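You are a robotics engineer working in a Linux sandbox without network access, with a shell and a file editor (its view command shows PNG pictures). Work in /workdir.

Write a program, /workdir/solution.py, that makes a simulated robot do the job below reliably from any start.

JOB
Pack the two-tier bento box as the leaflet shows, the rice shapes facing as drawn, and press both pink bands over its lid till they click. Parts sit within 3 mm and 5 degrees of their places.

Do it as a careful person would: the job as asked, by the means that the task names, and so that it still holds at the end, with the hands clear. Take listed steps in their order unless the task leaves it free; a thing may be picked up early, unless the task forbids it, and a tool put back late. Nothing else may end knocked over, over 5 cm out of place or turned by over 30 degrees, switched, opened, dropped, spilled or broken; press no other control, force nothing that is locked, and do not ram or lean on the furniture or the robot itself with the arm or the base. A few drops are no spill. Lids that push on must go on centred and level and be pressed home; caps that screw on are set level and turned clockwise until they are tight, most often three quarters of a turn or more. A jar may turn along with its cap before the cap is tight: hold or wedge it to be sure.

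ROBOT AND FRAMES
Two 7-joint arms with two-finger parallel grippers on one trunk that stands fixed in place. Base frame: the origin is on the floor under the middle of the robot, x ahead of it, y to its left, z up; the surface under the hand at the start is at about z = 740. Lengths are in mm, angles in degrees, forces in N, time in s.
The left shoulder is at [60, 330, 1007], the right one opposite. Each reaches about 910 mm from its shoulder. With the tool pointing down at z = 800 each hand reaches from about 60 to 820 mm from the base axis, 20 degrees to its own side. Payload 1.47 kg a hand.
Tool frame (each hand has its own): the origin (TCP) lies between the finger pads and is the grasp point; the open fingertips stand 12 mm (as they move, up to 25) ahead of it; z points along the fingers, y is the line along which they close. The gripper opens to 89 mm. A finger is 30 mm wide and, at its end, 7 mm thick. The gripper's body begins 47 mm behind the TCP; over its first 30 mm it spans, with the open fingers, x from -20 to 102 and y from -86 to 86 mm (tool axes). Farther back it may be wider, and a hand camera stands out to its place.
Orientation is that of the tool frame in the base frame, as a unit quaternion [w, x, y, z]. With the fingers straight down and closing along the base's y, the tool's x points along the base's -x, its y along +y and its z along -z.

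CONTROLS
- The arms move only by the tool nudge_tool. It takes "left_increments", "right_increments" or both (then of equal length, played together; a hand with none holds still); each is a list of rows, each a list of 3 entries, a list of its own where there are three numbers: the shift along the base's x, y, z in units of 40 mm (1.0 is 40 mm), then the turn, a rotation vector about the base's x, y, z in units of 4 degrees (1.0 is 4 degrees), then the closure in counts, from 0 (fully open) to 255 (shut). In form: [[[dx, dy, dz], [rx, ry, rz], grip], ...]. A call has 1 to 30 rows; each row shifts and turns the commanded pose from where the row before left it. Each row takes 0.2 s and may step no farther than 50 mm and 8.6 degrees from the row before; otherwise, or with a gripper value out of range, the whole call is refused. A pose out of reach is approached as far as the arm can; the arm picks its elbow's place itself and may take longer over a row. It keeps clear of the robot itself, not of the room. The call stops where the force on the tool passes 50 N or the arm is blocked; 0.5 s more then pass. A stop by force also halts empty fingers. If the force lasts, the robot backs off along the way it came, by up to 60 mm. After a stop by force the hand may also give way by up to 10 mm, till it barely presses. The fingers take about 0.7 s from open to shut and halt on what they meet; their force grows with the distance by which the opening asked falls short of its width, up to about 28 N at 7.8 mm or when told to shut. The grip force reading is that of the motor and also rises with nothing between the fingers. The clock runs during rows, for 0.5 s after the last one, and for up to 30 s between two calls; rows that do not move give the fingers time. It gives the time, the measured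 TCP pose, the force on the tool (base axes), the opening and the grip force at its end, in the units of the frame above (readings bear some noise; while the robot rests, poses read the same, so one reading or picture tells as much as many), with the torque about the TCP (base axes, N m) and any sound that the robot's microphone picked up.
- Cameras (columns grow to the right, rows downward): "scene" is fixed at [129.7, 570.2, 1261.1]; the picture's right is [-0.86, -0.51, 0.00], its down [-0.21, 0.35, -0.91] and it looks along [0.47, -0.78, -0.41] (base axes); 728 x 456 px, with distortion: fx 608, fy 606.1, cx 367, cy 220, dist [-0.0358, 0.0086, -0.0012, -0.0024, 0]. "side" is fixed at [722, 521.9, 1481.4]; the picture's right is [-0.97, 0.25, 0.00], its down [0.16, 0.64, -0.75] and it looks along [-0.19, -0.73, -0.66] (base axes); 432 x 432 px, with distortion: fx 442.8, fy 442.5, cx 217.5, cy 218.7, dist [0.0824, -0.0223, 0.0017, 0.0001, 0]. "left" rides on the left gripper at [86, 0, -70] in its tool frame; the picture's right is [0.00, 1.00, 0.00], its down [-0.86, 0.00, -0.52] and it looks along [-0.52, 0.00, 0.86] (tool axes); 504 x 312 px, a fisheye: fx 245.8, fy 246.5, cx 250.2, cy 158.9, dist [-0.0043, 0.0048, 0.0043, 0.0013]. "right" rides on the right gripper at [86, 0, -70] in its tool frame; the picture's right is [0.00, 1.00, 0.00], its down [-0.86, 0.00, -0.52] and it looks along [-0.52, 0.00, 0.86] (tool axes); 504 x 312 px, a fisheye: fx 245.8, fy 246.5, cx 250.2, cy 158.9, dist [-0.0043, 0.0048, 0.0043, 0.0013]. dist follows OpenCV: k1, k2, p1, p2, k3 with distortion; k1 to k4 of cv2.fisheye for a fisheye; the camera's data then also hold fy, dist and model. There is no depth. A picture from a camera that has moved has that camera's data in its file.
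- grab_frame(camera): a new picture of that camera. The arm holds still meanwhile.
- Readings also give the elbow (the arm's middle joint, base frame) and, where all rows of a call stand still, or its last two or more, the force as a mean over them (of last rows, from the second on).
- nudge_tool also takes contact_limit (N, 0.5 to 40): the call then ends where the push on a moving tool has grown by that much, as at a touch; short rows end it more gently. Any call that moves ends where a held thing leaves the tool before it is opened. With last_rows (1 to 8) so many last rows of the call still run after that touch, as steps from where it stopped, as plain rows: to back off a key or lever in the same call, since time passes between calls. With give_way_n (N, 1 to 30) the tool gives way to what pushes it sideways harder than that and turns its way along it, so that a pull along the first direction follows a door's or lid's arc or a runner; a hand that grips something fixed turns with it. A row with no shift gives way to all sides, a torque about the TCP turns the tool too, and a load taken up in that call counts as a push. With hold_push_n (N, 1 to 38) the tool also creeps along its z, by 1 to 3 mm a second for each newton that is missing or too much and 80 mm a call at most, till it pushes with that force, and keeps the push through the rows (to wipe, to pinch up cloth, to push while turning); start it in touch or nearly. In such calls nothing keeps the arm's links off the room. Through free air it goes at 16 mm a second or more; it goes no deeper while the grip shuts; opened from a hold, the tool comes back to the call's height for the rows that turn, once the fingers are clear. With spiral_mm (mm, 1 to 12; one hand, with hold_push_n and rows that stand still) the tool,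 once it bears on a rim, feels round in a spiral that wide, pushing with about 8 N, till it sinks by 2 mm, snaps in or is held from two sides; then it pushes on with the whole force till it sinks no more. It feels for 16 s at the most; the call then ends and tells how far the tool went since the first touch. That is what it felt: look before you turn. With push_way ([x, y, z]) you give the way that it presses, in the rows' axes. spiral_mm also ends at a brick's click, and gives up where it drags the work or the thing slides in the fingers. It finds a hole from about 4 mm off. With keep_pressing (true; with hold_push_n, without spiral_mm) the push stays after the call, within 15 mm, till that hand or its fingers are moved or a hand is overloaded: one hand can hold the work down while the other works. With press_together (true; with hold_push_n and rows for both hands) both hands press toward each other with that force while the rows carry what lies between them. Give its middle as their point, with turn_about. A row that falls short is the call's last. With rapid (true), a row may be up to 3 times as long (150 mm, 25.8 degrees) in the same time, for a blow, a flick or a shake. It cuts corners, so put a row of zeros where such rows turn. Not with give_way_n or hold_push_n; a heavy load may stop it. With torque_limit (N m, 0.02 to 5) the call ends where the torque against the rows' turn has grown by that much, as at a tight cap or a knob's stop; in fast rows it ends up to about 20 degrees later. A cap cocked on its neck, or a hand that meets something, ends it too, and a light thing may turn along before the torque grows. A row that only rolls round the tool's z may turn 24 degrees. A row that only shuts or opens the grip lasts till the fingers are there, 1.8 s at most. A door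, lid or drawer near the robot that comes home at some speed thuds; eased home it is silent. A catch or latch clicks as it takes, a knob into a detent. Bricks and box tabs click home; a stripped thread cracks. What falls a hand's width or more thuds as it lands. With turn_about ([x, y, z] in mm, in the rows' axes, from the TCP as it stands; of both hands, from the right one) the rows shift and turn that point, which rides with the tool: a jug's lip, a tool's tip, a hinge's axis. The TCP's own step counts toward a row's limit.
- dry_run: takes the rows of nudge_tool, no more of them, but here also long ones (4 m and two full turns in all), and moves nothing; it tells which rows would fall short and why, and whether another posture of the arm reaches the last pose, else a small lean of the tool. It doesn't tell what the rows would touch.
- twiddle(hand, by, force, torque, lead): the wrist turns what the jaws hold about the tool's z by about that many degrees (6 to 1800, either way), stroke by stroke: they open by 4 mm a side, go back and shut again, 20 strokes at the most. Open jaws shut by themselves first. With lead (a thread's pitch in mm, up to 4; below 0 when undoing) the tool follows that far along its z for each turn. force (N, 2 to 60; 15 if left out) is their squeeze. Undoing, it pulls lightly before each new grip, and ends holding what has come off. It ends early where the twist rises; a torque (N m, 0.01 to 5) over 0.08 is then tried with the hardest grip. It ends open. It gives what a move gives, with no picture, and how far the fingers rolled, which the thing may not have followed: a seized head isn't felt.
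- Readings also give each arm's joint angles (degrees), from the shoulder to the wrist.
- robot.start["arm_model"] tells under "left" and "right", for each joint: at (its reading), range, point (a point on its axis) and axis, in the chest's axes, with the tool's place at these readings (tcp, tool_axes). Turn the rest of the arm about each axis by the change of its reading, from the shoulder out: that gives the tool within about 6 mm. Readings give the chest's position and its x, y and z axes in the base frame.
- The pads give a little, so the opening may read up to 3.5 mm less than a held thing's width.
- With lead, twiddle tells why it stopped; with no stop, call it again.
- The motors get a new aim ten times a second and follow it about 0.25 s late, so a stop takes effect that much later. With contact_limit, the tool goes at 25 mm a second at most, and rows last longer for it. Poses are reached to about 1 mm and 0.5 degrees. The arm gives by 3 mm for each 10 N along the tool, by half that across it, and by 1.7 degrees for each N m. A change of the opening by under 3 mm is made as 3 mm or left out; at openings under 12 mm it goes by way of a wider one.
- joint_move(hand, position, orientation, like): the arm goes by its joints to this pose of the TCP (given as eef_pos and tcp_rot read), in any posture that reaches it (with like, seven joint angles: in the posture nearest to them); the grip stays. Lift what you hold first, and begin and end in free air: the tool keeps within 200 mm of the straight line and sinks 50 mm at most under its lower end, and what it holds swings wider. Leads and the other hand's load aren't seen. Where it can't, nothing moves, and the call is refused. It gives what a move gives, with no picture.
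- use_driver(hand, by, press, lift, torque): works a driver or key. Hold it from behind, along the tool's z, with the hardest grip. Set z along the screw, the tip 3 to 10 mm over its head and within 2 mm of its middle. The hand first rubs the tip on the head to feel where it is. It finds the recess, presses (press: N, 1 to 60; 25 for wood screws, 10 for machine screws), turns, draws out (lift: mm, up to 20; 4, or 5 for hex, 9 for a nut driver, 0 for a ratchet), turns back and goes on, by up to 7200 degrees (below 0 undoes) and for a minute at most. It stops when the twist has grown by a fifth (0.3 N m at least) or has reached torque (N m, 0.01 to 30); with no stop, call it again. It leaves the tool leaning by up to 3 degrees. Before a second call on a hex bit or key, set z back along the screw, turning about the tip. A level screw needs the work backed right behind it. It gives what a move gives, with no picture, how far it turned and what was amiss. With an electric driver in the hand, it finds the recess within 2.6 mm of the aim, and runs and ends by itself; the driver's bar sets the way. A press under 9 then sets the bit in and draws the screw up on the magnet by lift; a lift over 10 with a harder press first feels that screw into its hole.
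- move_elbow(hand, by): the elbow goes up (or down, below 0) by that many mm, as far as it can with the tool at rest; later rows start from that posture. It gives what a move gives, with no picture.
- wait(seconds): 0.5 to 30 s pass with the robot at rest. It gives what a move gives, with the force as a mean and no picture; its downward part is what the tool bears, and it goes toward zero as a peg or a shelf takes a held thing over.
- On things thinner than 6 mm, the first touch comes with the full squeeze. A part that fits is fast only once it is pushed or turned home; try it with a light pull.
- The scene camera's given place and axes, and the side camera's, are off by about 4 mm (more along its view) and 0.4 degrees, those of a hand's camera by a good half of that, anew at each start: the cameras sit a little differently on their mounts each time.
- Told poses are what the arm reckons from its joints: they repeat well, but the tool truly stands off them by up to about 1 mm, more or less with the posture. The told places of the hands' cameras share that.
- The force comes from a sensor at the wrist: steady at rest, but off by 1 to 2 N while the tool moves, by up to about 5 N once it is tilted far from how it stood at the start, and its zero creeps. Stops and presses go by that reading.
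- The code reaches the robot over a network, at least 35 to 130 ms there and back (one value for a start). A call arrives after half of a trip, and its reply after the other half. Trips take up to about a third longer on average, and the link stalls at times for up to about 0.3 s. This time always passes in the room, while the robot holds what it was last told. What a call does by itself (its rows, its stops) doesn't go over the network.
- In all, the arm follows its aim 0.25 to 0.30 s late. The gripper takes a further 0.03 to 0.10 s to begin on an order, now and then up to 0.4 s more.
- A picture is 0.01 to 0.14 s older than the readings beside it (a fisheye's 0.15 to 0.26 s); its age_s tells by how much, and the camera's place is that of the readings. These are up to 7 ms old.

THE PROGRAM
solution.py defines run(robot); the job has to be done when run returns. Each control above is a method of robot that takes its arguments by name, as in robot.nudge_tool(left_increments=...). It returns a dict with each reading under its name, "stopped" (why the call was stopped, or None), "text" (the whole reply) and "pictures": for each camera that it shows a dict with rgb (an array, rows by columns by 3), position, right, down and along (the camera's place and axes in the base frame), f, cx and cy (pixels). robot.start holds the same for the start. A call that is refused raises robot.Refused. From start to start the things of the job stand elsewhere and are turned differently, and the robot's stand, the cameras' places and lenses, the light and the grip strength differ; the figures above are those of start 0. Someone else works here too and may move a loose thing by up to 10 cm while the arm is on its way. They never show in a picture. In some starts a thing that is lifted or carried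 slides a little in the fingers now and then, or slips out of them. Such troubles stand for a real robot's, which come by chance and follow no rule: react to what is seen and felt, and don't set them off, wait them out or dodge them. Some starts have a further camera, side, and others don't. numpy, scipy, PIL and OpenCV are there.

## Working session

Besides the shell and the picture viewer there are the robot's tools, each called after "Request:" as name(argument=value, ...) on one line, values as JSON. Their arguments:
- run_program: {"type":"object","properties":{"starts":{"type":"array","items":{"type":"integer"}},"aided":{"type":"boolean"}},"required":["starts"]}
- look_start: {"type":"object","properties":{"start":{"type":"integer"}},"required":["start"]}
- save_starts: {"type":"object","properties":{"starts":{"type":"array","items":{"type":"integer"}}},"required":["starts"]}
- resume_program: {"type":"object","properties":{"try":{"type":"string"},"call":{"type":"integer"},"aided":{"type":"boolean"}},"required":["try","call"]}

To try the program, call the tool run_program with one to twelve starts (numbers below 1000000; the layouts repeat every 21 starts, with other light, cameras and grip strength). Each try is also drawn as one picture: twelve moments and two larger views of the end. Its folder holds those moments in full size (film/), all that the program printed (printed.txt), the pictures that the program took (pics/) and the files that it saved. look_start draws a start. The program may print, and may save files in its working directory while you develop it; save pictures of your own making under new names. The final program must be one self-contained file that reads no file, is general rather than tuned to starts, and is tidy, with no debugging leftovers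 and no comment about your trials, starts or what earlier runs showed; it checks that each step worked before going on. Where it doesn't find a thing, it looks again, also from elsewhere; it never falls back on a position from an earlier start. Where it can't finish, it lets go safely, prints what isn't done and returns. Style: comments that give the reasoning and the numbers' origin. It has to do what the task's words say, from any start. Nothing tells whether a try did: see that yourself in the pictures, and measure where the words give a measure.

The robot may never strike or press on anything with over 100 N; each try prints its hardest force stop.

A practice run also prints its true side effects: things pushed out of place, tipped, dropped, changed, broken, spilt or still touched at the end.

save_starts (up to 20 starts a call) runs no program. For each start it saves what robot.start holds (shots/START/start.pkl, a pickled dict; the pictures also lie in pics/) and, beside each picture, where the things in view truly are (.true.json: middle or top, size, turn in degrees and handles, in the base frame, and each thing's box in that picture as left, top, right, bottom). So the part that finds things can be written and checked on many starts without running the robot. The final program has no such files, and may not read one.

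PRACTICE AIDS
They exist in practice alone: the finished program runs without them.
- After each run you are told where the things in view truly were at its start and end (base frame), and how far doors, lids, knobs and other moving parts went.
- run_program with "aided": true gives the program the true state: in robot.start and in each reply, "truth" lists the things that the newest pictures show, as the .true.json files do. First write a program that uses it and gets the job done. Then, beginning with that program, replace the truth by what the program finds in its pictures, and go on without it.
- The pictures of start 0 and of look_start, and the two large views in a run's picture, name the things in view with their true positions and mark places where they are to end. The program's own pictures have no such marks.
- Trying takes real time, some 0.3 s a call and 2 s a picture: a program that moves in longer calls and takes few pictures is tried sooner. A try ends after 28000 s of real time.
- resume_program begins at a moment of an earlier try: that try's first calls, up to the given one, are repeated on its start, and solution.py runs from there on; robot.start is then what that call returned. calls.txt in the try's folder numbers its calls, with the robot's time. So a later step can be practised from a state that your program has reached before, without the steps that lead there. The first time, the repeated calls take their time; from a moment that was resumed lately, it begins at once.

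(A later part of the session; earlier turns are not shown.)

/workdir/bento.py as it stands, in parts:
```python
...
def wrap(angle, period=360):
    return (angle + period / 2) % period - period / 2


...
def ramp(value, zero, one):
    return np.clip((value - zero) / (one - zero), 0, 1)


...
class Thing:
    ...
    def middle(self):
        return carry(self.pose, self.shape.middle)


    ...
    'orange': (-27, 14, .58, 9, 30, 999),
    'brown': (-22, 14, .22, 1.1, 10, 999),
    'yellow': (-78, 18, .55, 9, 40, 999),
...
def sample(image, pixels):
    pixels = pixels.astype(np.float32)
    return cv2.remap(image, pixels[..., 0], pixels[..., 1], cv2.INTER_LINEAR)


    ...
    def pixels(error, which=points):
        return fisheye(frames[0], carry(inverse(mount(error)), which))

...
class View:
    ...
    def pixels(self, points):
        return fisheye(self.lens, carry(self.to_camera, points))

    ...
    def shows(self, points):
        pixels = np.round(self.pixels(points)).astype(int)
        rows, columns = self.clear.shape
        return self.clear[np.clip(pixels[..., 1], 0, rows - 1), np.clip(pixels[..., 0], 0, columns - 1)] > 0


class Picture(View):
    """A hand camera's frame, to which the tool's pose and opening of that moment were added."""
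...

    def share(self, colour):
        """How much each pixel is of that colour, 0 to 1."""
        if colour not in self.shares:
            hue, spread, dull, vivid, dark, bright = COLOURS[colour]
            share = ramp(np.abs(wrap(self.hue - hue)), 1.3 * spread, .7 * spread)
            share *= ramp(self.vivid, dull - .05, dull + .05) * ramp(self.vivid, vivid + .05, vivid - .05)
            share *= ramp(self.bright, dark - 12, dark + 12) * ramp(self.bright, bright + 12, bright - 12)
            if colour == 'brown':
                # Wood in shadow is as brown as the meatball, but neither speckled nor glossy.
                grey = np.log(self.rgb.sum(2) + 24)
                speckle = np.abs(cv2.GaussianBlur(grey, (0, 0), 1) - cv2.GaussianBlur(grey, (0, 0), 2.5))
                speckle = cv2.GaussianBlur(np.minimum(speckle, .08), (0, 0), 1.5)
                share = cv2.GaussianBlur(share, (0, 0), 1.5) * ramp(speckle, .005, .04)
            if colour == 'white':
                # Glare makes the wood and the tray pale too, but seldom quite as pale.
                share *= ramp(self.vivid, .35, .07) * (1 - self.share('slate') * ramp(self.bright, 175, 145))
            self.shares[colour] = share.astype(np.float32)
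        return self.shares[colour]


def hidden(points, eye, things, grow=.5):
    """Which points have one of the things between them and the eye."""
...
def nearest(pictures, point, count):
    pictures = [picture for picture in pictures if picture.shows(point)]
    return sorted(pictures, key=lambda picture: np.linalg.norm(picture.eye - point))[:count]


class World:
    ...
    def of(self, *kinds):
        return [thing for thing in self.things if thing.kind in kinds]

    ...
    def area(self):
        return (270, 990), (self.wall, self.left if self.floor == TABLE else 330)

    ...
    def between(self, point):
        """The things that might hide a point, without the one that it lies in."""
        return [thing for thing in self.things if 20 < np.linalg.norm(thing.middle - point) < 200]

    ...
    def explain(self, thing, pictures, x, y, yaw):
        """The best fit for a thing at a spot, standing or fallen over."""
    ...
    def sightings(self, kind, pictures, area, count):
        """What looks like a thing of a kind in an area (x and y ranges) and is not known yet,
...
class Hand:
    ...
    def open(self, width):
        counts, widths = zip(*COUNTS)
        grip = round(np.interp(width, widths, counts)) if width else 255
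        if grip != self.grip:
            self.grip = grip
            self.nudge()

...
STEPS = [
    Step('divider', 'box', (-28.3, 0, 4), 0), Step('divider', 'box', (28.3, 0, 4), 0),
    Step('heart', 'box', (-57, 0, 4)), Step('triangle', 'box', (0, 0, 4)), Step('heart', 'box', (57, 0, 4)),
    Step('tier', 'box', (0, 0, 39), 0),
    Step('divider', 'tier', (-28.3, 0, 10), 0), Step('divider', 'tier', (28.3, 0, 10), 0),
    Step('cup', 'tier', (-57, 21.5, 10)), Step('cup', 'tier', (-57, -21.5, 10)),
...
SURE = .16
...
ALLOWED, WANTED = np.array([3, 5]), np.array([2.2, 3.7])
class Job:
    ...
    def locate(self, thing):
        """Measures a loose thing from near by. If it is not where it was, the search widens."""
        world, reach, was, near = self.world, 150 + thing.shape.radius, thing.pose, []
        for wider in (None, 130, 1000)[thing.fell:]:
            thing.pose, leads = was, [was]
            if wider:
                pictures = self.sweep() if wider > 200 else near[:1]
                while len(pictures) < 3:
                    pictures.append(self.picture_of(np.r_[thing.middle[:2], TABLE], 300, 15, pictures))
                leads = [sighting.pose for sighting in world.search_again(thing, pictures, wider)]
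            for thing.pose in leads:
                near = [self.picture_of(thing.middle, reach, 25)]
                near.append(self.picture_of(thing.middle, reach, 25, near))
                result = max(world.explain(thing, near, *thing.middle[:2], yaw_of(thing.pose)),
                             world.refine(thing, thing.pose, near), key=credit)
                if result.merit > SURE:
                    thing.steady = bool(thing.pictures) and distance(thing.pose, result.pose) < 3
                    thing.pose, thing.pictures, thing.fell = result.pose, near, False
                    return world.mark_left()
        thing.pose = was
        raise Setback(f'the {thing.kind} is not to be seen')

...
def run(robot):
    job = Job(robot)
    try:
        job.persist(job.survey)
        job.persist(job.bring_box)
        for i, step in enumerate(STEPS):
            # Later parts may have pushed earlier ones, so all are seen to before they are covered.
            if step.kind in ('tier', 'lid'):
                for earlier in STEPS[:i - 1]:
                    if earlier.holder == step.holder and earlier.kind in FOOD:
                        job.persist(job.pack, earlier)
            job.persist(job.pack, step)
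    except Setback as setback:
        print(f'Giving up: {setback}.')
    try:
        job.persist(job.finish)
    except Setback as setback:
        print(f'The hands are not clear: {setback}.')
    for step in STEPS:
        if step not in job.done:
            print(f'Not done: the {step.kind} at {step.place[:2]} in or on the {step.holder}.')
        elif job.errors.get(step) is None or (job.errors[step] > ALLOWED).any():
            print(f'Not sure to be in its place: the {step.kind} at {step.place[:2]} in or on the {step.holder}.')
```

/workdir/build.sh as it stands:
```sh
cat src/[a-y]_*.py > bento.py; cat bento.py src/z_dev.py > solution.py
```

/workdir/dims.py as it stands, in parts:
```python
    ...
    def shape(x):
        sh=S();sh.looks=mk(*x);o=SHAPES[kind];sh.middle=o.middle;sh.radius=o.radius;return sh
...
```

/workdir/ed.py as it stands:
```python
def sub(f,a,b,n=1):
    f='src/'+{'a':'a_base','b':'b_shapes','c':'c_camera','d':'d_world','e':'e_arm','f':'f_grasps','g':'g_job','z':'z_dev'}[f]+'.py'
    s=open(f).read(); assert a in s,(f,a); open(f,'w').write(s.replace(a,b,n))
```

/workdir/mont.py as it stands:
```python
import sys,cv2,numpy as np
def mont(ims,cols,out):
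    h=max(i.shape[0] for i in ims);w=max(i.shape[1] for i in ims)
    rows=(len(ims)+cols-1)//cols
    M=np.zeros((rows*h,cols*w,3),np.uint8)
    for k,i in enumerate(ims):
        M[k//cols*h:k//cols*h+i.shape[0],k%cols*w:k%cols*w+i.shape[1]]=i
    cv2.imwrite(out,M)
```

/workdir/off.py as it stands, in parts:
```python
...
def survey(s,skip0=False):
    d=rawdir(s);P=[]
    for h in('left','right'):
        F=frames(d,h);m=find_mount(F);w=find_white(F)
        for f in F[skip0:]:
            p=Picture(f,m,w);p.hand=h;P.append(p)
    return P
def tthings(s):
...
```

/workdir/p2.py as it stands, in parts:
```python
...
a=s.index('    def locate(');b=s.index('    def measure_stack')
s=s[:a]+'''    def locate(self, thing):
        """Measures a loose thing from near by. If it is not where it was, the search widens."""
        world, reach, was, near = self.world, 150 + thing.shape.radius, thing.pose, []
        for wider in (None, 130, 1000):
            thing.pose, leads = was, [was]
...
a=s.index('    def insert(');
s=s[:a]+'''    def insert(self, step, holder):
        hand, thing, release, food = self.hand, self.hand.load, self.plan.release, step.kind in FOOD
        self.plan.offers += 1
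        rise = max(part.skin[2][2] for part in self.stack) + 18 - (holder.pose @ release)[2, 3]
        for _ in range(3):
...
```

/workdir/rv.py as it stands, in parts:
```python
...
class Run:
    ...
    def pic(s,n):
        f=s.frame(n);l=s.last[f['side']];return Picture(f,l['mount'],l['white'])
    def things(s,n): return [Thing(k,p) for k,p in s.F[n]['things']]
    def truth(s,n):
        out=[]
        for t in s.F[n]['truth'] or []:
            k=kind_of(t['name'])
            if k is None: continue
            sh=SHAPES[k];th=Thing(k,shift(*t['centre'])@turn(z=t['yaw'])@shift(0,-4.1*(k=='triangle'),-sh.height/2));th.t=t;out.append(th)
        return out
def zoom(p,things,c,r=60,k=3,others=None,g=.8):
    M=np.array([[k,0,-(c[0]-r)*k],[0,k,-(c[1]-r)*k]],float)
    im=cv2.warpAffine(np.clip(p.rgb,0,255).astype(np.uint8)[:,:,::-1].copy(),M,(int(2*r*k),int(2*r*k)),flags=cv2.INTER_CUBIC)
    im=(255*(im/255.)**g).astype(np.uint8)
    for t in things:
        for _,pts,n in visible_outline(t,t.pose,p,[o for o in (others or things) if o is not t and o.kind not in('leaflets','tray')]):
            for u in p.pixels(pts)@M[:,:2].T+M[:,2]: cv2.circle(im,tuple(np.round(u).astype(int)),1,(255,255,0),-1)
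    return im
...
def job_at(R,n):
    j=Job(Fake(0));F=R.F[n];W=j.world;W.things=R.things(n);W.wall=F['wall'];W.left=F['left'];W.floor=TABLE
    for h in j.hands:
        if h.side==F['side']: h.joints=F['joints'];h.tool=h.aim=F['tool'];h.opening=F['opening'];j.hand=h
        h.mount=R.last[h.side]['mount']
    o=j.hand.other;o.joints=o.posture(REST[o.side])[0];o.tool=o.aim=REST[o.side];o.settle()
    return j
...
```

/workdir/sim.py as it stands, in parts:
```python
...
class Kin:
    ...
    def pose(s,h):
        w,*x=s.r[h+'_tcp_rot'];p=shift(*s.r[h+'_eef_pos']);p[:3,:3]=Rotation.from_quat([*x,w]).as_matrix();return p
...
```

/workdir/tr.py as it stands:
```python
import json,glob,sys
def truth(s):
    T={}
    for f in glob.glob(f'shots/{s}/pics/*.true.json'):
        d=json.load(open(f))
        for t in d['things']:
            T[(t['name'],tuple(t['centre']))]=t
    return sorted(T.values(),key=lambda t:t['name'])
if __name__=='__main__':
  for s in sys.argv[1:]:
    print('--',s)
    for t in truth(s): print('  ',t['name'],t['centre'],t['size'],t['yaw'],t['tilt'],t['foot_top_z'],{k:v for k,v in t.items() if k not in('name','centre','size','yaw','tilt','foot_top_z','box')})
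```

```bash
cd /workdir && cat > t2.py <<'E'
from rv import *
from multiprocessing import Pool
def f(name):
    R=Run(name);N=[n for n in R.F if n>12];tr=[];fa=[]
    T0=[t for n in range(1,13) for t in R.truth(n) if t.kind=='meatball'][0];c=T0.middle
    for n in N[::2]:
        p=R.pic(n)
        if R.F[n]['opening']<60 and not p.shows(c): continue
        j=job_at(R,n);W=j.world;m,=W.of('meatball');W.things.remove(m)
        d=np.linalg.norm(p.eye-c)
        if p.shows(c) and d<260 and not hidden(c[None],p.eye,W.between(c))[0]:
            r=W.explain(m,[p],*c[:2]+2,0);tr.append((round(d),round(r.merit,2),round(float(np.linalg.norm((r.pose[:3,3]-c)[:2])),1)))
        e=p.eye
        for t in W.sightings('meatball',[p],((e[0]-130,e[0]+130),(e[1]-130,e[1]+130)),3):
            if np.linalg.norm(t.middle-c)>25 and 270<t.middle[0] and t.middle[1]<W.left: fa.append((round(t.score,2),n,t.middle[:2].round().tolist()))
    print(name,'true',tr[:8],'false',sorted(fa)[::-1][:4],flush=True)
with Pool(2) as p: p.map(f,['030_19','029_19','030_16','030_0','030_12','029_0','029_16','029_12'],1)
E
OMP_NUM_THREADS=1 python t2.py | sed 's/np.float64//g;s/np.float32//g'
```

```text
030_19 true [(200, (0.18), 1.4), (220, (0.19), 0.9), (196, (0.16), 1.2), (220, (0.23), 1.1), (195, (0.15), 1.2), (220, (0.23), 1.1)] false [((0.05), 41, [858.0, -164.0]), ((0.05), 13, [574.0, -123.0]), ((0.04), 19, [665.0, 151.0])]
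029_19 true [(210, (0.17), 1.0), (195, (0.18), 1.8), (220, (0.16), 1.2), (196, (0.17), 1.4), (220, (0.19), 1.5), (195, (0.17), 1.3)] false [((0.09), 35, [775.0, -232.0]), ((0.05), 43, [858.0, -162.0]), ((0.05), 35, [857.0, -202.0]), ((0.05), 35, [857.0, -273.0])]
030_0 true [] false [((0.12), 37, [443.0, -450.0]), ((0.1), 39, [443.0, -450.0]), ((0.1), 31, [443.0, -450.0]), ((0.09), 43, [443.0, -450.0])]
030_16 true [(241, (0.22), 2.1)] false [((0.08), 67, [402.0, -408.0]), ((0.06), 45, [603.0, -225.0]), ((0.06), 13, [575.0, -213.0]), ((0.05), 83, [618.0, 36.0])]
029_0 true [(238, (0.2), 1.5)] false [((0.17), 47, [321.0, -20.0]), ((0.15), 47, [321.0, 18.0]), ((0.07), 13, [499.0, -190.0]), ((0.05), 41, [601.0, -288.0])]
029_16 true [] false [((0.04), 13, [543.0, -177.0])]
030_12 true [(257, (0.1), 2.0), (228, (0.17), 2.4), (168, (0.13), 1.3), (168, (0.18), 1.2), (226, (0.22), 1.4), (246, (0.19), 1.5), (168, (0.36), 0.4), (168, (0.11), 0.6)] false [((0.08), 25, [657.0, -52.0]), ((0.07), 153, [621.0, -202.0]), ((0.07), 109, [621.0, -208.0]), ((0.05), 109, [621.0, -56.0])]
029_12 true [(257, (0.13), 2.2)] false [((0.14), 47, [305.0, -31.0]), ((0.13), 37, [621.0, -454.0]), ((0.1), 35, [655.0, -449.0]), ((0.08), 37, [682.0, -454.0])]
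```

```bash
cd /workdir && cat > t2.py <<'E'
from rv import *
from off import survey,tthings
import pickle
out=[];ims=[]
for s in range(21):
    P=survey(s);T=[t for t in tthings(s) if t.kind=='meatball']
    if not T: continue
    c=np.array(T[0].t['centre']);p=nearest(P,c,1)[0];u=p.pixels(c);r=13.2*246/np.linalg.norm(p.eye-c)
    im=zoom(p,[],u,22,3);ims.append(im)
    Y,X=np.mgrid[:312,:504];D=np.hypot(X-u[0],Y-u[1]);i=D<.8*r;o=(D>1.3*r)&(D<2*r)
    print(s,f'r{r:.0f}',*[f"h{np.median(p.hue[m]):.0f} v{np.median(p.vivid[m]):.2f} b{np.median(p.bright[m]):.0f} g{np.median(p.rgb[m][:,1]):.0f} |" for m in(i,o)],end='\n')
mont(ims,7,'v/a.png')
E
OMP_NUM_THREADS=1 python t2.py
```

```text
0 r9 h-28 v0.46 b79 g50 | h-34 v0.22 b66 g51 |
1 r12 h-32 v0.62 b113 g64 | h-33 v0.32 b74 g55 |
2 r10 h-30 v0.48 b82 g48 | h-40 v0.29 b63 g48 |
3 r10 h-27 v0.46 b69 g42 | h-33 v0.33 b62 g46 |
4 r9 h-29 v0.45 b142 g92 | h-34 v0.36 b119 g85 |
5 r10 h-27 v0.47 b106 g63 | h-28 v0.32 b87 g63 |
6 r9 h-29 v0.45 b63 g40 | h-36 v0.30 b55 g42 |
7 r12 h-30 v0.47 b126 g77 | h127 v0.11 b134 g121 |
8 r12 h-28 v0.49 b120 g72 | h130 v0.18 b105 g90 |
9 r10 h-24 v0.42 b83 g54 | h-30 v0.31 b78 g57 |
10 r11 h-31 v0.53 b108 g62 | h129 v0.19 b88 g68 |
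11 r10 h-29 v0.44 b65 g40 | h-28 v0.27 b45 g34 |
12 r10 h-27 v0.44 b76 g46 | h-30 v0.32 b77 g56 |
13 r11 h-30 v0.54 b127 g72 | h-33 v0.31 b79 g63 |
14 r10 h-31 v0.41 b67 g44 | h-42 v0.27 b55 g42 |
15 r9 h-31 v0.50 b84 g50 | h-38 v0.35 b64 g47 |
16 r11 h-27 v0.44 b101 g61 | h-38 v0.29 b73 g59 |
17 r10 h-24 v0.43 b73 g46 | h-24 v0.27 b59 g45 |
18 r12 h-29 v0.49 b112 g66 | h126 v0.18 b108 g92 |
19 r9 h-28 v0.46 b94 g58 | h-36 v0.35 b78 g58 |
20 r10 h-27 v0.44 b107 g66 | h-22 v0.22 b127 g102 |
```

View /workdir/v/a.png

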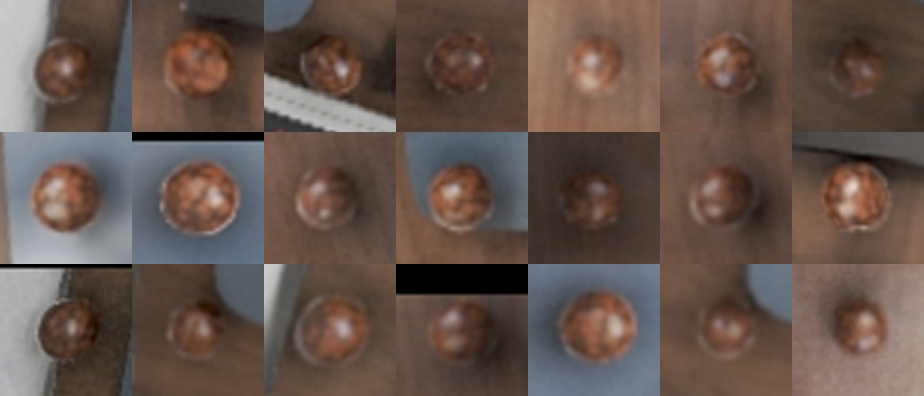

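```bash
cd /workdir && cat > t2.py <<'E'
from rv import *
from off import survey,tthings
from multiprocessing import Pool
import bento
WORLDS=pickle.load(open('worlds.pkl','rb'))
_sh=Picture.share
def mk(v):
    def share(s,colour):
        if colour!='brown' or v==0: return _sh(s,colour)
        if ('b',v) not in s.shares:
            gate=ramp(np.abs(wrap(s.hue+25)),24,14)
            warm=np.where(gate>.5,s.vivid,0)
            small=cv2.medianBlur(np.clip(warm[::4,::4]*255,0,255).astype(np.uint8),25)/255
            ref=np.maximum(cv2.resize(small,warm.shape[::-1]),np.median(s.vivid[gate>.5]))
            grey=np.log(s.rgb.sum(2)+24)
            sp=np.abs(cv2.GaussianBlur(grey,(0,0),1)-cv2.GaussianBlur(grey,(0,0),2.5));sp=ramp(cv2.GaussianBlur(np.minimum(sp,.08),(0,0),1.5),.005,.04)
            viv=cv2.GaussianBlur(s.vivid,(0,0),1)
            sh=gate*ramp(viv-ref,.02,.15)*ramp(viv,.95,.75)
            if v==2: sh*=.4+.6*sp
            if v==3: sh=gate*np.sqrt(ramp(viv-ref,.0,.15)*sp)*ramp(viv,.95,.75)
            if v==4: sh=gate*ramp(viv-ref,.0,.13)*ramp(viv,.95,.75)*ramp(sp,0,.6)
            s.shares['b',v]=sh.astype(np.float32)
        return s.shares['b',v]
    return share
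V=(0,1,2,3,4)
def f(name):
    out=[]
    if isinstance(name,int):
        P=survey(name);W=World();T,W.wall,W.left=WORLDS[name];W.things=[Thing(k,p) for k,p in T if k!='meatball'];c=[t for t in tthings(name) if t.kind=='meatball'][0].t['centre']
        for v in V:
            Picture.share=mk(v);S=W.sightings('meatball',P,W.area(),4)
            d=[np.linalg.norm((t.middle-c)[:2]) for t in S]
            out.append((max([t.score for t,e in zip(S,d) if e<16],default=0),max([t.score for t,e in zip(S,d) if e>=16],default=0),min(d,default=99)))
        return name,out
    R=Run(name);N=[n for n in R.F if n>12][:70:2];c=[t for n in range(1,13) for t in R.truth(n) if t.kind=='meatball'][0].middle
    tr={v:[] for v in V};fa={v:[0] for v in V}
    for n in N:
        p=R.pic(n);j=job_at(R,n);W=j.world;m,=W.of('meatball');W.things.remove(m);e=p.eye
        for v in V:
            Picture.share=mk(v)
            if p.shows(c) and np.linalg.norm(e-c)<260 and not hidden(c[None],e,W.between(c))[0]:
                r=W.explain(m,[p],*c[:2]+2,0);tr[v].append((r.merit,np.linalg.norm((r.pose[:3,3]-c)[:2])))
            if R.F[n]['opening']>60: fa[v]+=[t.score for t in W.sightings('meatball',[p],((e[0]-130,e[0]+130),(e[1]-130,e[1]+130)),2) if np.linalg.norm(t.middle-c)>25 and 270<t.middle[0] and t.middle[1]<W.left]
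    return name,[(min(tr[v],default=(0,))[0],max(fa[v]),max([e for _,e in tr[v]],default=0)) for v in V]
with Pool(2) as p:
    for name,o in p.imap(f,list(range(21))+['030_19','030_16','030_0','030_12','029_0','029_12']): print(name,' | '.join(f'{a:.2f} {b:.2f} {e:4.1f}' for a,b,e in o),flush=True)
E
OMP_NUM_THREADS=1 timeout 570 python t2.py
```

```text
0 0.36 0.00  1.4 | 0.22 0.00  1.2 | 0.22 0.07  1.2 | 0.32 0.00  1.4 | 0.27 0.00  1.4
1 0.28 0.11  0.9 | 0.39 0.12  1.2 | 0.44 0.10  1.1 | 0.40 0.14  1.1 | 0.42 0.13  1.1
2 0.30 0.09  1.2 | 0.40 0.06  1.1 | 0.40 0.00  1.0 | 0.41 0.00  1.0 | 0.42 0.00  1.0
3 0.31 0.08  0.6 | 0.30 0.08  0.6 | 0.30 0.06  0.5 | 0.35 0.07  0.6 | 0.35 0.07  0.6
4 0.36 0.00  0.8 | 0.34 0.05  0.6 | 0.34 0.05  0.7 | 0.38 0.05  0.7 | 0.39 0.05  0.6
5 0.30 0.00  0.8 | 0.35 0.05  0.9 | 0.35 0.06  0.8 | 0.40 0.07  0.8 | 0.40 0.07  0.8
6 0.18 0.09 13.9 | 0.35 0.00  2.5 | 0.36 0.00  2.3 | 0.38 0.06  2.2 | 0.40 0.06  2.2
7 0.56 0.00  0.4 | 0.45 0.09  0.5 | 0.44 0.06  0.5 | 0.54 0.07  0.4 | 0.50 0.07  0.4
8 0.56 0.00  1.5 | 0.39 0.07  1.5 | 0.39 0.06  1.5 | 0.51 0.05  1.6 | 0.46 0.08  1.5
9 0.25 0.09  1.9 | 0.21 0.05  1.9 | 0.19 0.00  2.0 | 0.23 0.00  2.1 | 0.24 0.00  1.9
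10 0.51 0.00  1.2 | 0.27 0.12  1.2 | 0.27 0.10  1.2 | 0.39 0.10  1.3 | 0.35 0.11  1.2
11 0.21 0.00  0.8 | 0.37 0.00  0.6 | 0.36 0.00  0.6 | 0.34 0.00  0.7 | 0.39 0.00  0.7
12 0.26 0.08  1.4 | 0.22 0.05  1.5 | 0.19 0.05  1.5 | 0.25 0.00  1.4 | 0.25 0.06  1.5
13 0.37 0.06  2.0 | 0.33 0.09  2.3 | 0.41 0.08  2.2 | 0.37 0.11  2.1 | 0.39 0.10  2.2
14 0.25 0.08  1.9 | 0.16 0.00  2.0 | 0.15 0.00  2.0 | 0.22 0.00  1.8 | 0.19 0.04  1.9
15 0.26 0.00 12.6 | 0.19 0.00  2.0 | 0.19 0.05  1.9 | 0.27 0.00  1.8 | 0.24 0.04  1.7
16 0.38 0.00  2.1 | 0.31 0.00  3.2 | 0.30 0.00  3.1 | 0.36 0.00  3.4 | 0.37 0.00  3.3
17 0.23 0.08  1.3 | 0.24 0.09  0.1 | 0.23 0.05  0.0 | 0.28 0.00  0.2 | 0.28 0.05  0.2
18 0.55 0.15  2.5 | 0.47 0.13  2.7 | 0.46 0.06  2.7 | 0.54 0.08  2.7 | 0.52 0.09  2.7
19 0.29 0.00  4.2 | 0.00 0.05 119.7 | 0.21 0.04  4.8 | 0.23 0.08  5.2 | 0.24 0.07  5.0
20 0.33 0.00  0.4 | 0.37 0.00  0.4 | 0.37 0.00  0.3 | 0.40 0.00  0.3 | 0.41 0.00  0.4
030_19 0.15 0.04  1.4 | 0.18 0.19  2.3 | 0.17 0.07  2.3 | 0.17 0.07  2.3 | 0.18 0.09  2.3
030_16 0.22 0.06  2.1 | 0.17 0.05  0.1 | 0.16 0.00  0.0 | 0.21 0.06  0.2 | 0.20 0.05  0.2
030_0 0.00 0.08  0.0 | 0.00 0.00  0.0 | 0.00 0.00  0.0 | 0.00 0.00  0.0 | 0.00 0.06  0.0
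030_12 0.10 0.00  2.4 | 0.25 0.10  1.9 | 0.22 0.07  2.0 | 0.28 0.07  2.0 | 0.27 0.07  2.0
029_0 0.20 0.07  1.5 | 0.16 0.00  1.6 | 0.21 0.00  1.6 | 0.23 0.00  1.7 | 0.21 0.00  1.7
029_12 0.13 0.00  2.2 | 0.29 0.06  2.2 | 0.29 0.00  2.1 | 0.33 0.04  2.2 | 0.32 0.04  2.2
```

```bash
cd /workdir && cat > p4.py <<'E'
from ed import sub
sub('c',"""    'brown': (-22, 14, .22, 1.1, 10, 999),""","""    'brown': (-25, 19, -1, .85, -99, 999),""")
sub('c','''                # Wood in shadow is as brown as the meatball, but neither speckled nor glossy.
                grey = np.log(self.rgb.sum(2) + 24)
                speckle = np.abs(cv2.GaussianBlur(grey, (0, 0), 1) - cv2.GaussianBlur(grey, (0, 0), 2.5))
                speckle = cv2.GaussianBlur(np.minimum(speckle, .08), (0, 0), 1.5)
                share = cv2.GaussianBlur(share, (0, 0), 1.5) * ramp(speckle, .005, .04)
''','''                share *= self.unlike_wood(share > .5)
''')
sub('c','''    def share(self, colour):''','''    def unlike_wood(self, brown):
        """The meatball has the wood's hue, but it is speckled, and by 0.1 to 0.3 more vivid than
        the wood round it, which stays under 0.4."""
        vivid = np.where(brown, np.minimum(self.vivid, .4), 0)
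        around = cv2.resize(cv2.medianBlur((255 * vivid[::4, ::4]).astype(np.uint8), 25), vivid.shape[::-1]) / 255
        around = np.maximum(around, np.median(vivid[brown]) if brown.any() else 0)
        grey = np.log(self.rgb.sum(2) + 24)
        speckle = np.abs(cv2.GaussianBlur(grey, (0, 0), 1) - cv2.GaussianBlur(grey, (0, 0), 2.5))
        speckle = cv2.GaussianBlur(np.minimum(speckle, .08), (0, 0), 1.5)
        return np.sqrt(ramp(cv2.GaussianBlur(self.vivid, (0, 0), 1) - around, 0, .15) * ramp(speckle, .005, .04))

    def share(self, colour):''')
sub('g',"if result.merit > SURE:","if result.merit > .8 * SURE:")
# shorter report
sub('g','''    for step in STEPS:
        if step not in job.done:
            print(f'Not done: the {step.kind} at {step.place[:2]} in or on the {step.holder}.')
        elif job.errors.get(step) is None or (job.errors[step] > ALLOWED).any():
            print(f'Not sure to be in its place: the {step.kind} at {step.place[:2]} in or on the {step.holder}.')
''','''    missing = [step.kind for step in STEPS if step not in job.done]
    doubtful = [step.kind for step in job.done if job.errors.get(step) is None or (job.errors[step] > ALLOWED).any()]
    if missing:
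        print(f'Not packed: {", ".join(missing)}.')
    if doubtful:
        print(f'Packed, but perhaps not within 3 mm and 5 degrees: {", ".join(doubtful)}.')
''')
E
python p4.py; sh build.sh
OMP_NUM_THREADS=1 timeout 500 python det.py | cut -c1-250 | grep -E "!!|MISS|\(0\.|low"
```

```text
(no output)
```

Request:
run_program(starts=[0,12,16,19], aided=true)

```text
start 0: the program ran to its end; ended at 278 s after 209 calls; force stops 0; side effects: none; picture: runs/031_start0/film.png
truly, at the start (base frame, mm): bento box middle [670.0, -225.0, 763.0], turned -90.0 degrees; upper bento tier middle [762.0, 23.0, 766.0], turned 99.0 degrees; bento lid middle [794.0, -211.0, 760.0], turned -90.0 degrees; green divider middle [504.0, 0.0, 764.0], turned -82.0 degrees; green divider middle [509.0, -39.0, 764.0], turned -82.0 degrees; green divider middle [515.0, -79.0, 764.0], turned -82.0 degrees; green divider middle [520.0, -119.0, 764.0], turned -82.0 degrees; heart onigiri middle [647.0, -405.0, 762.0], turned 13.0 degrees; heart onigiri middle [379.0, -505.0, 753.0], turned -75.0 degrees; triangle onigiri middle [527.0, -314.0, 753.0], turned -70.0 degrees; orange food cup middle [371.0, -341.0, 750.0], turned 97.0 degrees; omelette roll middle [649.0, -483.0, 762.0], turned -76.0 degrees; orange food cup middle [752.0, -361.0, 759.0], turned -114.0 degrees; omelette roll middle [536.0, -462.0, 762.0], turned -120.0 degrees; cherry tomato middle [447.0, -453.0, 752.0], turned -81.0 degrees; meatball middle [743.0, -566.0, 752.0], turned -60.0 degrees
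truly, at the end (base frame, mm): bento box middle [339.0, -42.0, 763.0], turned -90.0 degrees; upper bento tier middle [762.0, 23.0, 766.0], turned 99.0 degrees; bento lid middle [794.0, -211.0, 760.0], turned -90.0 degrees; green divider middle [340.0, -13.0, 760.0], turned -90.0 degrees; green divider middle [339.0, -70.0, 760.0], turned -90.0 degrees; green divider middle [515.0, -79.0, 764.0], turned -82.0 degrees; green divider middle [520.0, -119.0, 764.0], turned -82.0 degrees; heart onigiri middle [647.0, -405.0, 762.0], turned 13.0 degrees; heart onigiri middle [379.0, -505.0, 753.0], turned -76.0 degrees; triangle onigiri middle [527.0, -314.0, 753.0], turned -70.0 degrees; orange food cup middle [371.0, -341.0, 750.0], turned 97.0 degrees; omelette roll middle [649.0, -483.0, 762.0], turned -76.0 degrees; orange food cup middle [752.0, -361.0, 759.0], turned -114.0 degrees; omelette roll middle [536.0, -462.0, 762.0], turned -120.0 degrees; cherry tomato middle [447.0, -453.0, 752.0], turned -81.0 degrees; meatball middle [743.0, -566.0, 752.0], turned -60.0 degrees
Giving up: the right arm has no free way.
Not packed: heart, triangle, heart, tier, divider, divider, cup, cup, meatball, tomato, roll, roll, fish cake, pot, lid, band, band.
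end 278s calls 189 pics 35 real 236

start 12: the program ran to its end; ended at 875 s after 669 calls; force stops 0; side effects: none; picture: runs/031_start12/film.png
truly, at the start (base frame, mm): bento box middle [464.0, 36.0, 762.0], turned -180.0 degrees; upper bento tier middle [789.0, 164.0, 766.0], turned 175.0 degrees; bento lid middle [801.0, -148.0, 760.0], turned -91.0 degrees; green divider middle [620.0, 145.0, 764.0], turned -90.0 degrees; green divider middle [620.0, 105.0, 764.0], turned -90.0 degrees; green divider middle [620.0, 65.0, 764.0], turned -90.0 degrees; green divider middle [620.0, 25.0, 764.0], turned -90.0 degrees; heart onigiri middle [561.0, -265.0, 762.0], turned -113.0 degrees; heart onigiri middle [707.0, -218.0, 753.0], turned 57.0 degrees; triangle onigiri middle [605.0, -377.0, 762.0], turned 109.0 degrees; orange food cup middle [641.0, -74.0, 750.0], turned 65.0 degrees; omelette roll middle [678.0, -147.0, 753.0], turned -118.0 degrees; orange food cup middle [652.0, -454.0, 755.0], turned -92.0 degrees; omelette roll middle [506.0, -441.0, 758.0], turned -163.0 degrees; cherry tomato middle [744.0, -416.0, 761.0], turned -71.0 degrees; meatball middle [460.0, -312.0, 752.0], turned 158.0 degrees
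truly, at the end (base frame, mm): bento box middle [341.0, -40.0, 762.0], turned 90.0 degrees; upper bento tier middle [341.0, -40.0, 804.0], turned 90.0 degrees; bento lid middle [801.0, -148.0, 760.0], turned -91.0 degrees; green divider middle [341.0, -69.0, 805.0], turned -90.0 degrees; green divider middle [341.0, -12.0, 805.0], turned -90.0 degrees; green divider middle [341.0, -69.0, 760.0], turned -90.0 degrees; green divider middle [341.0, -11.0, 760.0], turned -90.0 degrees; heart onigiri middle [340.0, 17.0, 757.0], turned -90.0 degrees; heart onigiri middle [340.0, -97.0, 757.0], turned -90.0 degrees; triangle onigiri middle [339.0, -43.0, 757.0], turned 150.0 degrees; orange food cup middle [366.0, 17.0, 799.0], turned -26.0 degrees; omelette roll middle [678.0, -147.0, 753.0], turned -118.0 degrees; orange food cup middle [316.0, 18.0, 799.0], turned -72.0 degrees; omelette roll middle [506.0, -441.0, 758.0], turned -163.0 degrees; cherry tomato middle [744.0, -416.0, 761.0], turned -71.0 degrees; meatball middle [313.0, 19.0, 807.0], turned 177.0 degrees
Giving up: the meatball is not to be seen.
Not packed: meatball, tomato, roll, roll, fish cake, pot, lid, band, band.
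end 875s calls 669 pics 129 real 623

start 16: the program ran to its end; ended at 695 s after 525 calls; force stops 0; side effects: none; picture: runs/031_start16/film.png
truly, at the start (base frame, mm): bento box middle [673.0, -120.0, 763.0], turned -91.0 degrees; upper bento tier middle [747.0, 95.0, 766.0], turned 93.0 degrees; bento lid middle [800.0, -125.0, 760.0], turned -92.0 degrees; green divider middle [639.0, 140.0, 764.0], turned -119.0 degrees; green divider middle [619.0, 105.0, 764.0], turned -119.0 degrees; green divider middle [600.0, 70.0, 764.0], turned -119.0 degrees; green divider middle [580.0, 35.0, 764.0], turned -119.0 degrees; heart onigiri middle [389.0, -410.0, 753.0], turned 17.0 degrees; heart onigiri middle [568.0, -230.0, 761.0], turned -62.0 degrees; triangle onigiri middle [382.0, -190.0, 753.0], turned -30.0 degrees; orange food cup middle [827.0, -389.0, 759.0], turned -18.0 degrees; omelette roll middle [692.0, -270.0, 762.0], turned 36.0 degrees; orange food cup middle [358.0, -306.0, 750.0], turned -104.0 degrees; omelette roll middle [614.0, -327.0, 762.0], turned 42.0 degrees; cherry tomato middle [554.0, -323.0, 761.0], turned -137.0 degrees; meatball middle [708.0, -461.0, 752.0], turned 166.0 degrees
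truly, at the end (base frame, mm): bento box middle [341.0, -16.0, 762.0], turned -90.0 degrees; upper bento tier middle [342.0, -16.0, 805.0], turned 90.0 degrees; bento lid middle [800.0, -125.0, 760.0], turned -92.0 degrees; green divider middle [647.0, 91.0, 756.0], turned 67.0 degrees; green divider middle [342.0, 12.0, 805.0], turned -90.0 degrees; green divider middle [341.0, -44.0, 760.0], turned -90.0 degrees; green divider middle [342.0, 12.0, 760.0], turned 90.0 degrees; heart onigiri middle [341.0, -72.0, 757.0], turned -90.0 degrees; heart onigiri middle [341.0, 40.0, 757.0], turned -90.0 degrees; triangle onigiri middle [346.0, -17.0, 757.0], turned -90.0 degrees; orange food cup middle [827.0, -389.0, 759.0], turned -18.0 degrees; omelette roll middle [692.0, -270.0, 762.0], turned 36.0 degrees; orange food cup middle [358.0, -306.0, 750.0], turned -104.0 degrees; omelette roll middle [614.0, -327.0, 762.0], turned 42.0 degrees; cherry tomato middle [554.0, -323.0, 761.0], turned -137.0 degrees; meatball middle [708.0, -461.0, 752.0], turned 166.0 degrees
Giving up: the left arm stopped on its way (stopped (left hand): the held thing left the tool; the commanded pose is now the measured one).
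Not packed: divider, cup, cup, meatball, tomato, roll, roll, fish cake, pot, lid, band, band.
end 695s calls 525 pics 95 real 527

start 19: the program ran to its end; ended at 1588 s after 1210 calls; force stops 0; side effects: none; picture: runs/031_start19/film.png
truly, at the start (base frame, mm): bento box middle [670.0, -125.0, 763.0], turned -90.0 degrees; upper bento tier middle [768.0, 92.0, 766.0], turned -84.0 degrees; bento lid middle [800.0, -125.0, 760.0], turned -92.0 degrees; green divider middle [624.0, 165.0, 764.0], turned -83.0 degrees; green divider middle [629.0, 126.0, 764.0], turned -83.0 degrees; green divider middle [634.0, 86.0, 764.0], turned -83.0 degrees; green divider middle [639.0, 46.0, 764.0], turned -83.0 degrees; heart onigiri middle [422.0, -16.0, 753.0], turned 63.0 degrees; heart onigiri middle [504.0, -215.0, 753.0], turned 113.0 degrees; triangle onigiri middle [563.0, -21.0, 753.0], turned -92.0 degrees; orange food cup middle [408.0, -178.0, 750.0], turned 111.0 degrees; omelette roll middle [684.0, -287.0, 762.0], turned -122.0 degrees; orange food cup middle [469.0, -293.0, 750.0], turned 66.0 degrees; omelette roll middle [676.0, -463.0, 753.0], turned 102.0 degrees; cherry tomato middle [383.0, -364.0, 752.0], turned 52.0 degrees; meatball middle [857.0, -427.0, 752.0], turned -50.0 degrees
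truly, at the end (base frame, mm): bento box middle [302.0, 107.0, 762.0], turned -90.0 degrees; upper bento tier middle [301.0, 107.0, 804.0], turned 90.0 degrees; bento lid middle [302.0, 107.0, 843.0], turned 90.0 degrees; green divider middle [302.0, 78.0, 760.0], turned -90.0 degrees; green divider middle [301.0, 135.0, 760.0], turned -90.0 degrees; green divider middle [301.0, 136.0, 805.0], turned -90.0 degrees; green divider middle [302.0, 79.0, 805.0], turned -90.0 degrees; heart onigiri middle [301.0, 164.0, 757.0], turned -89.0 degrees; heart onigiri middle [301.0, 49.0, 757.0], turned -90.0 degrees; triangle onigiri middle [300.0, 111.0, 757.0], turned 29.0 degrees; orange food cup middle [324.0, 159.0, 799.0], turned 154.0 degrees; omelette roll middle [322.0, 107.0, 802.0], turned -107.0 degrees; orange food cup middle [281.0, 165.0, 799.0], turned -83.0 degrees; omelette roll middle [279.0, 108.0, 802.0], turned 101.0 degrees; cherry tomato middle [280.0, 165.0, 805.0], turned 111.0 degrees; meatball middle [326.0, 157.0, 805.0], turned 42.0 degrees
Giving up: something is in the way at the band.
Not packed: band, band.
Packed, but perhaps not within 3 mm and 5 degrees: cup, tomato.
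end 1588s calls 1210 pics 214 real 1220
```

```bash
cd /workdir && cat > lv.sh <<'E'
# lv.sh RUN_START from-pattern [n] : compact log
d=runs/$(echo $1 | sed 's/_/_start/'); sed -n "/${2:-.}/,\$p" $d/log.txt | grep -vE "${4:-^$}" | sed -E 's/ c[0-9]+ / /; s/; the commanded pose[^[]*//; s/nudge_tool stopped in //; s/\.0\b//g; s/  +/ /g' | cut -c1-${W:-165} | head -${3:-40}
E
sh lv.sh 031_19 "== cup" 400 "hover|stack|locate|take|grip|release" | head -70
```

```text
503s p68 == cup (-57, 21.5, 10)
514s p70 ASIDE cup
547s p72 SETBACK the cup has slipped out m0.00 e0.06 n35
549s p72 == cup (-57, 21.5, 10)
569s p77 ASIDE cup
601s p79 load SLID m0.45 e0.63 n37 d [-1.6 0. 2.8] -0 38.3 2.1 | true [360, -98, 782] y82 t3 err [ 0.5 0. -4.1]
635s p83 load m0.47 e0.82 n24 d [-1.2 -0. 1.8] -0 24.1 0 | true [323, 159, 858] y156 t1 err [-0.2 0.4 -0.8]
655s p85 RESULT cup [3. 0.] 1.9,2.2,0 y-0 t0 m0.13 e0.28 n48 true [-0.1 -0.7] y66 t0 z789
677s p89 load SLID m0.32 e0.56 n24 d [-2.2 0. 3.2] -0 23.8 0 | true [323, 158, 858] y154 t1 err [ 0.4 0.5 -4.1]
694s p91 RESULT cup [2. 0.] 0.4,-1.9,0 y-0 t0 m0.11 e0.32 n62 true [-0. -1.5] y64 t0 z789
694s p91 == cup (-57, -21.5, 10)
728s p95 load SLID m0.23 e0.47 n21 d [-2.4 0. 1.8] 0 23.1 0 | true [317, 161, 859] y-83 t2 err [-1.5 -1.3 -4.2]
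740s p96 RESULT cup [1. 0.] -0.8,0.6,0 y0 t0 m0.14 e0.35 n58 true [-0.9 0.3] y-173 t0 z789
740s p96 == meatball (-57, 21.5, 11.5)
752s p98 ASIDE meatball
775s p100 load m0.38 e0.67 n24 d [ 0.5 -0. 0.8] -0 25.7 2.7 | true [362, -98, 784] y-20 t0 err [-1.4 0.5 -0.5]
797s p103 SETBACK the jaws missed the meatball m0.54 e0.68 n41
801s p103 == meatball (-57, 21.5, 11.5)
822s p107 load m0.06 e0.28 n22 d [ 0. -0. 1.9] 0 23.1 2.1 | true [288, 161, 861] y41 t0 err [0.3 0.1 0.2]
848s p110 RESULT meatball [5.7 0. ] -5.4,-1.9,0 y-0 t0 m0.36 e0.58 n22 true [-1.1 0.2] y-48 t0 z793
848s p110 DRAG meatball
877s p113 RESULT meatball [1.7 0. ] 1.6,0.7,0 y0 t0 m0.31 e0.44 n18 true [3.9 2.2] y-48 t0 z793
877s p113 == tomato (-57, -21.5, 11.5)
896s p116 .. row 5 (right hand): the arm was blocked[([382.9, -363, 792.9], [-0.1, -1.1, -0.4])]
896s p116 SETBACK something is in the way at the tomato m0.46 e0.60 n40
898s p116 == tomato (-57, -21.5, 11.5)
917s p119 .. row 5 (right hand): the arm was blocked[([382.8, -363, 792.8], [-0.2, -1.1, -0.2])]
917s p119 SETBACK something is in the way at the tomato m0.46 e0.58 n40
919s p119 == tomato (-57, -21.5, 11.5)
929s p121 ASIDE tomato
943s p123 load m0.23 e0.43 n22 d [-0. 0. 1.6] 0 25.7 4.2 | true [360, -97, 783] y142 t0 err [-0.2 -0.8 0.6]
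971s p127 load m0.11 e0.35 n21 d [-0. -0. 1.4] 0 22.4 2.7 | true [280, 161, 860] y111 t0 err [0.7 0.1 0.5]
984s p128 RESULT tomato [0.8 0. ] 0.6,0.5,0 y0 t0 m0.11 e0.25 n40 true [-0.8 -0.1] y20 t0 z793
984s p128 == roll (0, 21.5, 10)
1010s p132 load m0.55 e0.77 n39 d [-0. -0. -0.] -0 33.7 1.3 | true [287, 106, 861] y-108 t0 err [ 0.4 -0. 0.1]
1022s p133 RESULT roll [1.1 0. ] 0.8,-0.8,0 y0 t0 m0.36 e0.52 n56 true [-0.1 -0.5] y-197 t0 z789
1022s p133 == roll (0, -21.5, 10)
1031s p135 ASIDE roll
1048s p137 load m0.42 e0.67 n32 d [-0.1 0. -0.3] 0 33.3 1.3 | true [360, -98, 784] y147 t0 err [-0.4 0.2 -0.1]
1079s p141 load m0.52 e0.70 n38 d [ 0. -0. 0.6] -0 32.3 2.4 | true [280, 106, 861] y101 t0 err [ 0.1 -0.3 -0.5]
1092s p142 RESULT roll [0.7 0. ] -0.1,-0.7,-0 y0 t0 m0.39 e0.52 n60 true [-0.9 -0.5] y11 t0 z789
1092s p142 == fish cake (57, -21, 10)
1117s p146 load m0.21 e0.51 n33 d [0. 0.2 0.6] -0 31.4 2 
1132s p148 RESULT fish cake [2.6 0. ] 0.7,2.5,0 y-0 t0 m0.37 e0.55 n58 
1132s p148 DRAG fish cake
1138s p148 .. row 5 (right hand): touch [([282.3, 46.7, 831.8], [-0.6, -0.6, 0.5])]
1150s p149 RESULT fish cake [0.2 0. ] -0.2,-0.1,0 y-0 t0 m0.74 e0.87 n53 
1150s p149 == pot (57, 21, 10)
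1180s p153 load m0.09 e0.30 n48 d [ 0. -0.1 0.3] -0 29.7 18.4 
1194s p154 RESULT pot [1.1 0. ] -1.1,-0.4,0 y-0 t0 m0.47 e0.66 n58 
1194s p154 == cup (-57, 21.5, 10)
1203s p156 RESULT cup [3.9 0. ] 3.6,-1.5,0 y-0 t0 m0.12 e0.40 n29 true [1.9 0.2] y64 t0 z789
1203s p156 == cup (-57, -21.5, 10)
1217s p158 RESULT cup [2.1 0. ] 0,2.1,-0 y0 t0 m0.17 e0.39 n48 true [-0.9 0.3] y-173 t0 z789
1217s p158 == meatball (-57, 21.5, 11.5)
1235s p161 RESULT meatball [2.6 0. ] -2.3,-1.2,0 y0 t0 m0.37 e0.53 n20 true [3.7 1.8] y-48 t0 z793
1235s p161 DRAG meatball
1264s p164 RESULT meatball [2.1 0. ] -1.9,0.9,0 y0 t0 m0.30 e0.52 n19 true [6.8 3.2] y-48 t0 z793
1264s p164 == tomato (-57, -21.5, 11.5)
1281s p167 RESULT tomato [3.4 0. ] -3.1,-1.4,-0 y0 t0 m0.22 e0.37 n28 true [-0.8 -0. ] y20 t0 z793
1281s p167 DRAG tomato
1308s p170 RESULT tomato [2.2 0. ] -2.2,0.3,0 y-0 t0 m0.15 e0.36 n29 true [-0.8 -0.1] y21 t0 z793
1308s p170 DRAG tomato
1335s p173 RESULT tomato [3.5 0. ] -3.1,-1.6,0 y-0 t0 m0.19 e0.40 n28 true [ 0.2 -0.1] y21 t0 z793
1335s p173 DRAG tomato
1362s p176 RESULT tomato [3.5 0. ] -3.2,-1.3,0 y-0 t0 m0.18 e0.40 n29 true [-0.8 -0.2] y21 t0 z793
1362s p176 == roll (0, 21.5, 10)
1373s p178 RESULT roll [1.4 0. ] 0.1,-1.4,0 y0 t0 m0.41 e0.63 n34 true [-0.1 -0.5] y-197 t0 z789
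1373s p178 == roll (0, -21.5, 10)
1377s p179 RESULT roll [0.4 0. ] -0,-0.4,0 y-0 t0 m0.43 e0.51 n55 true [-0.9 -0.5] y11 t0 z789
```

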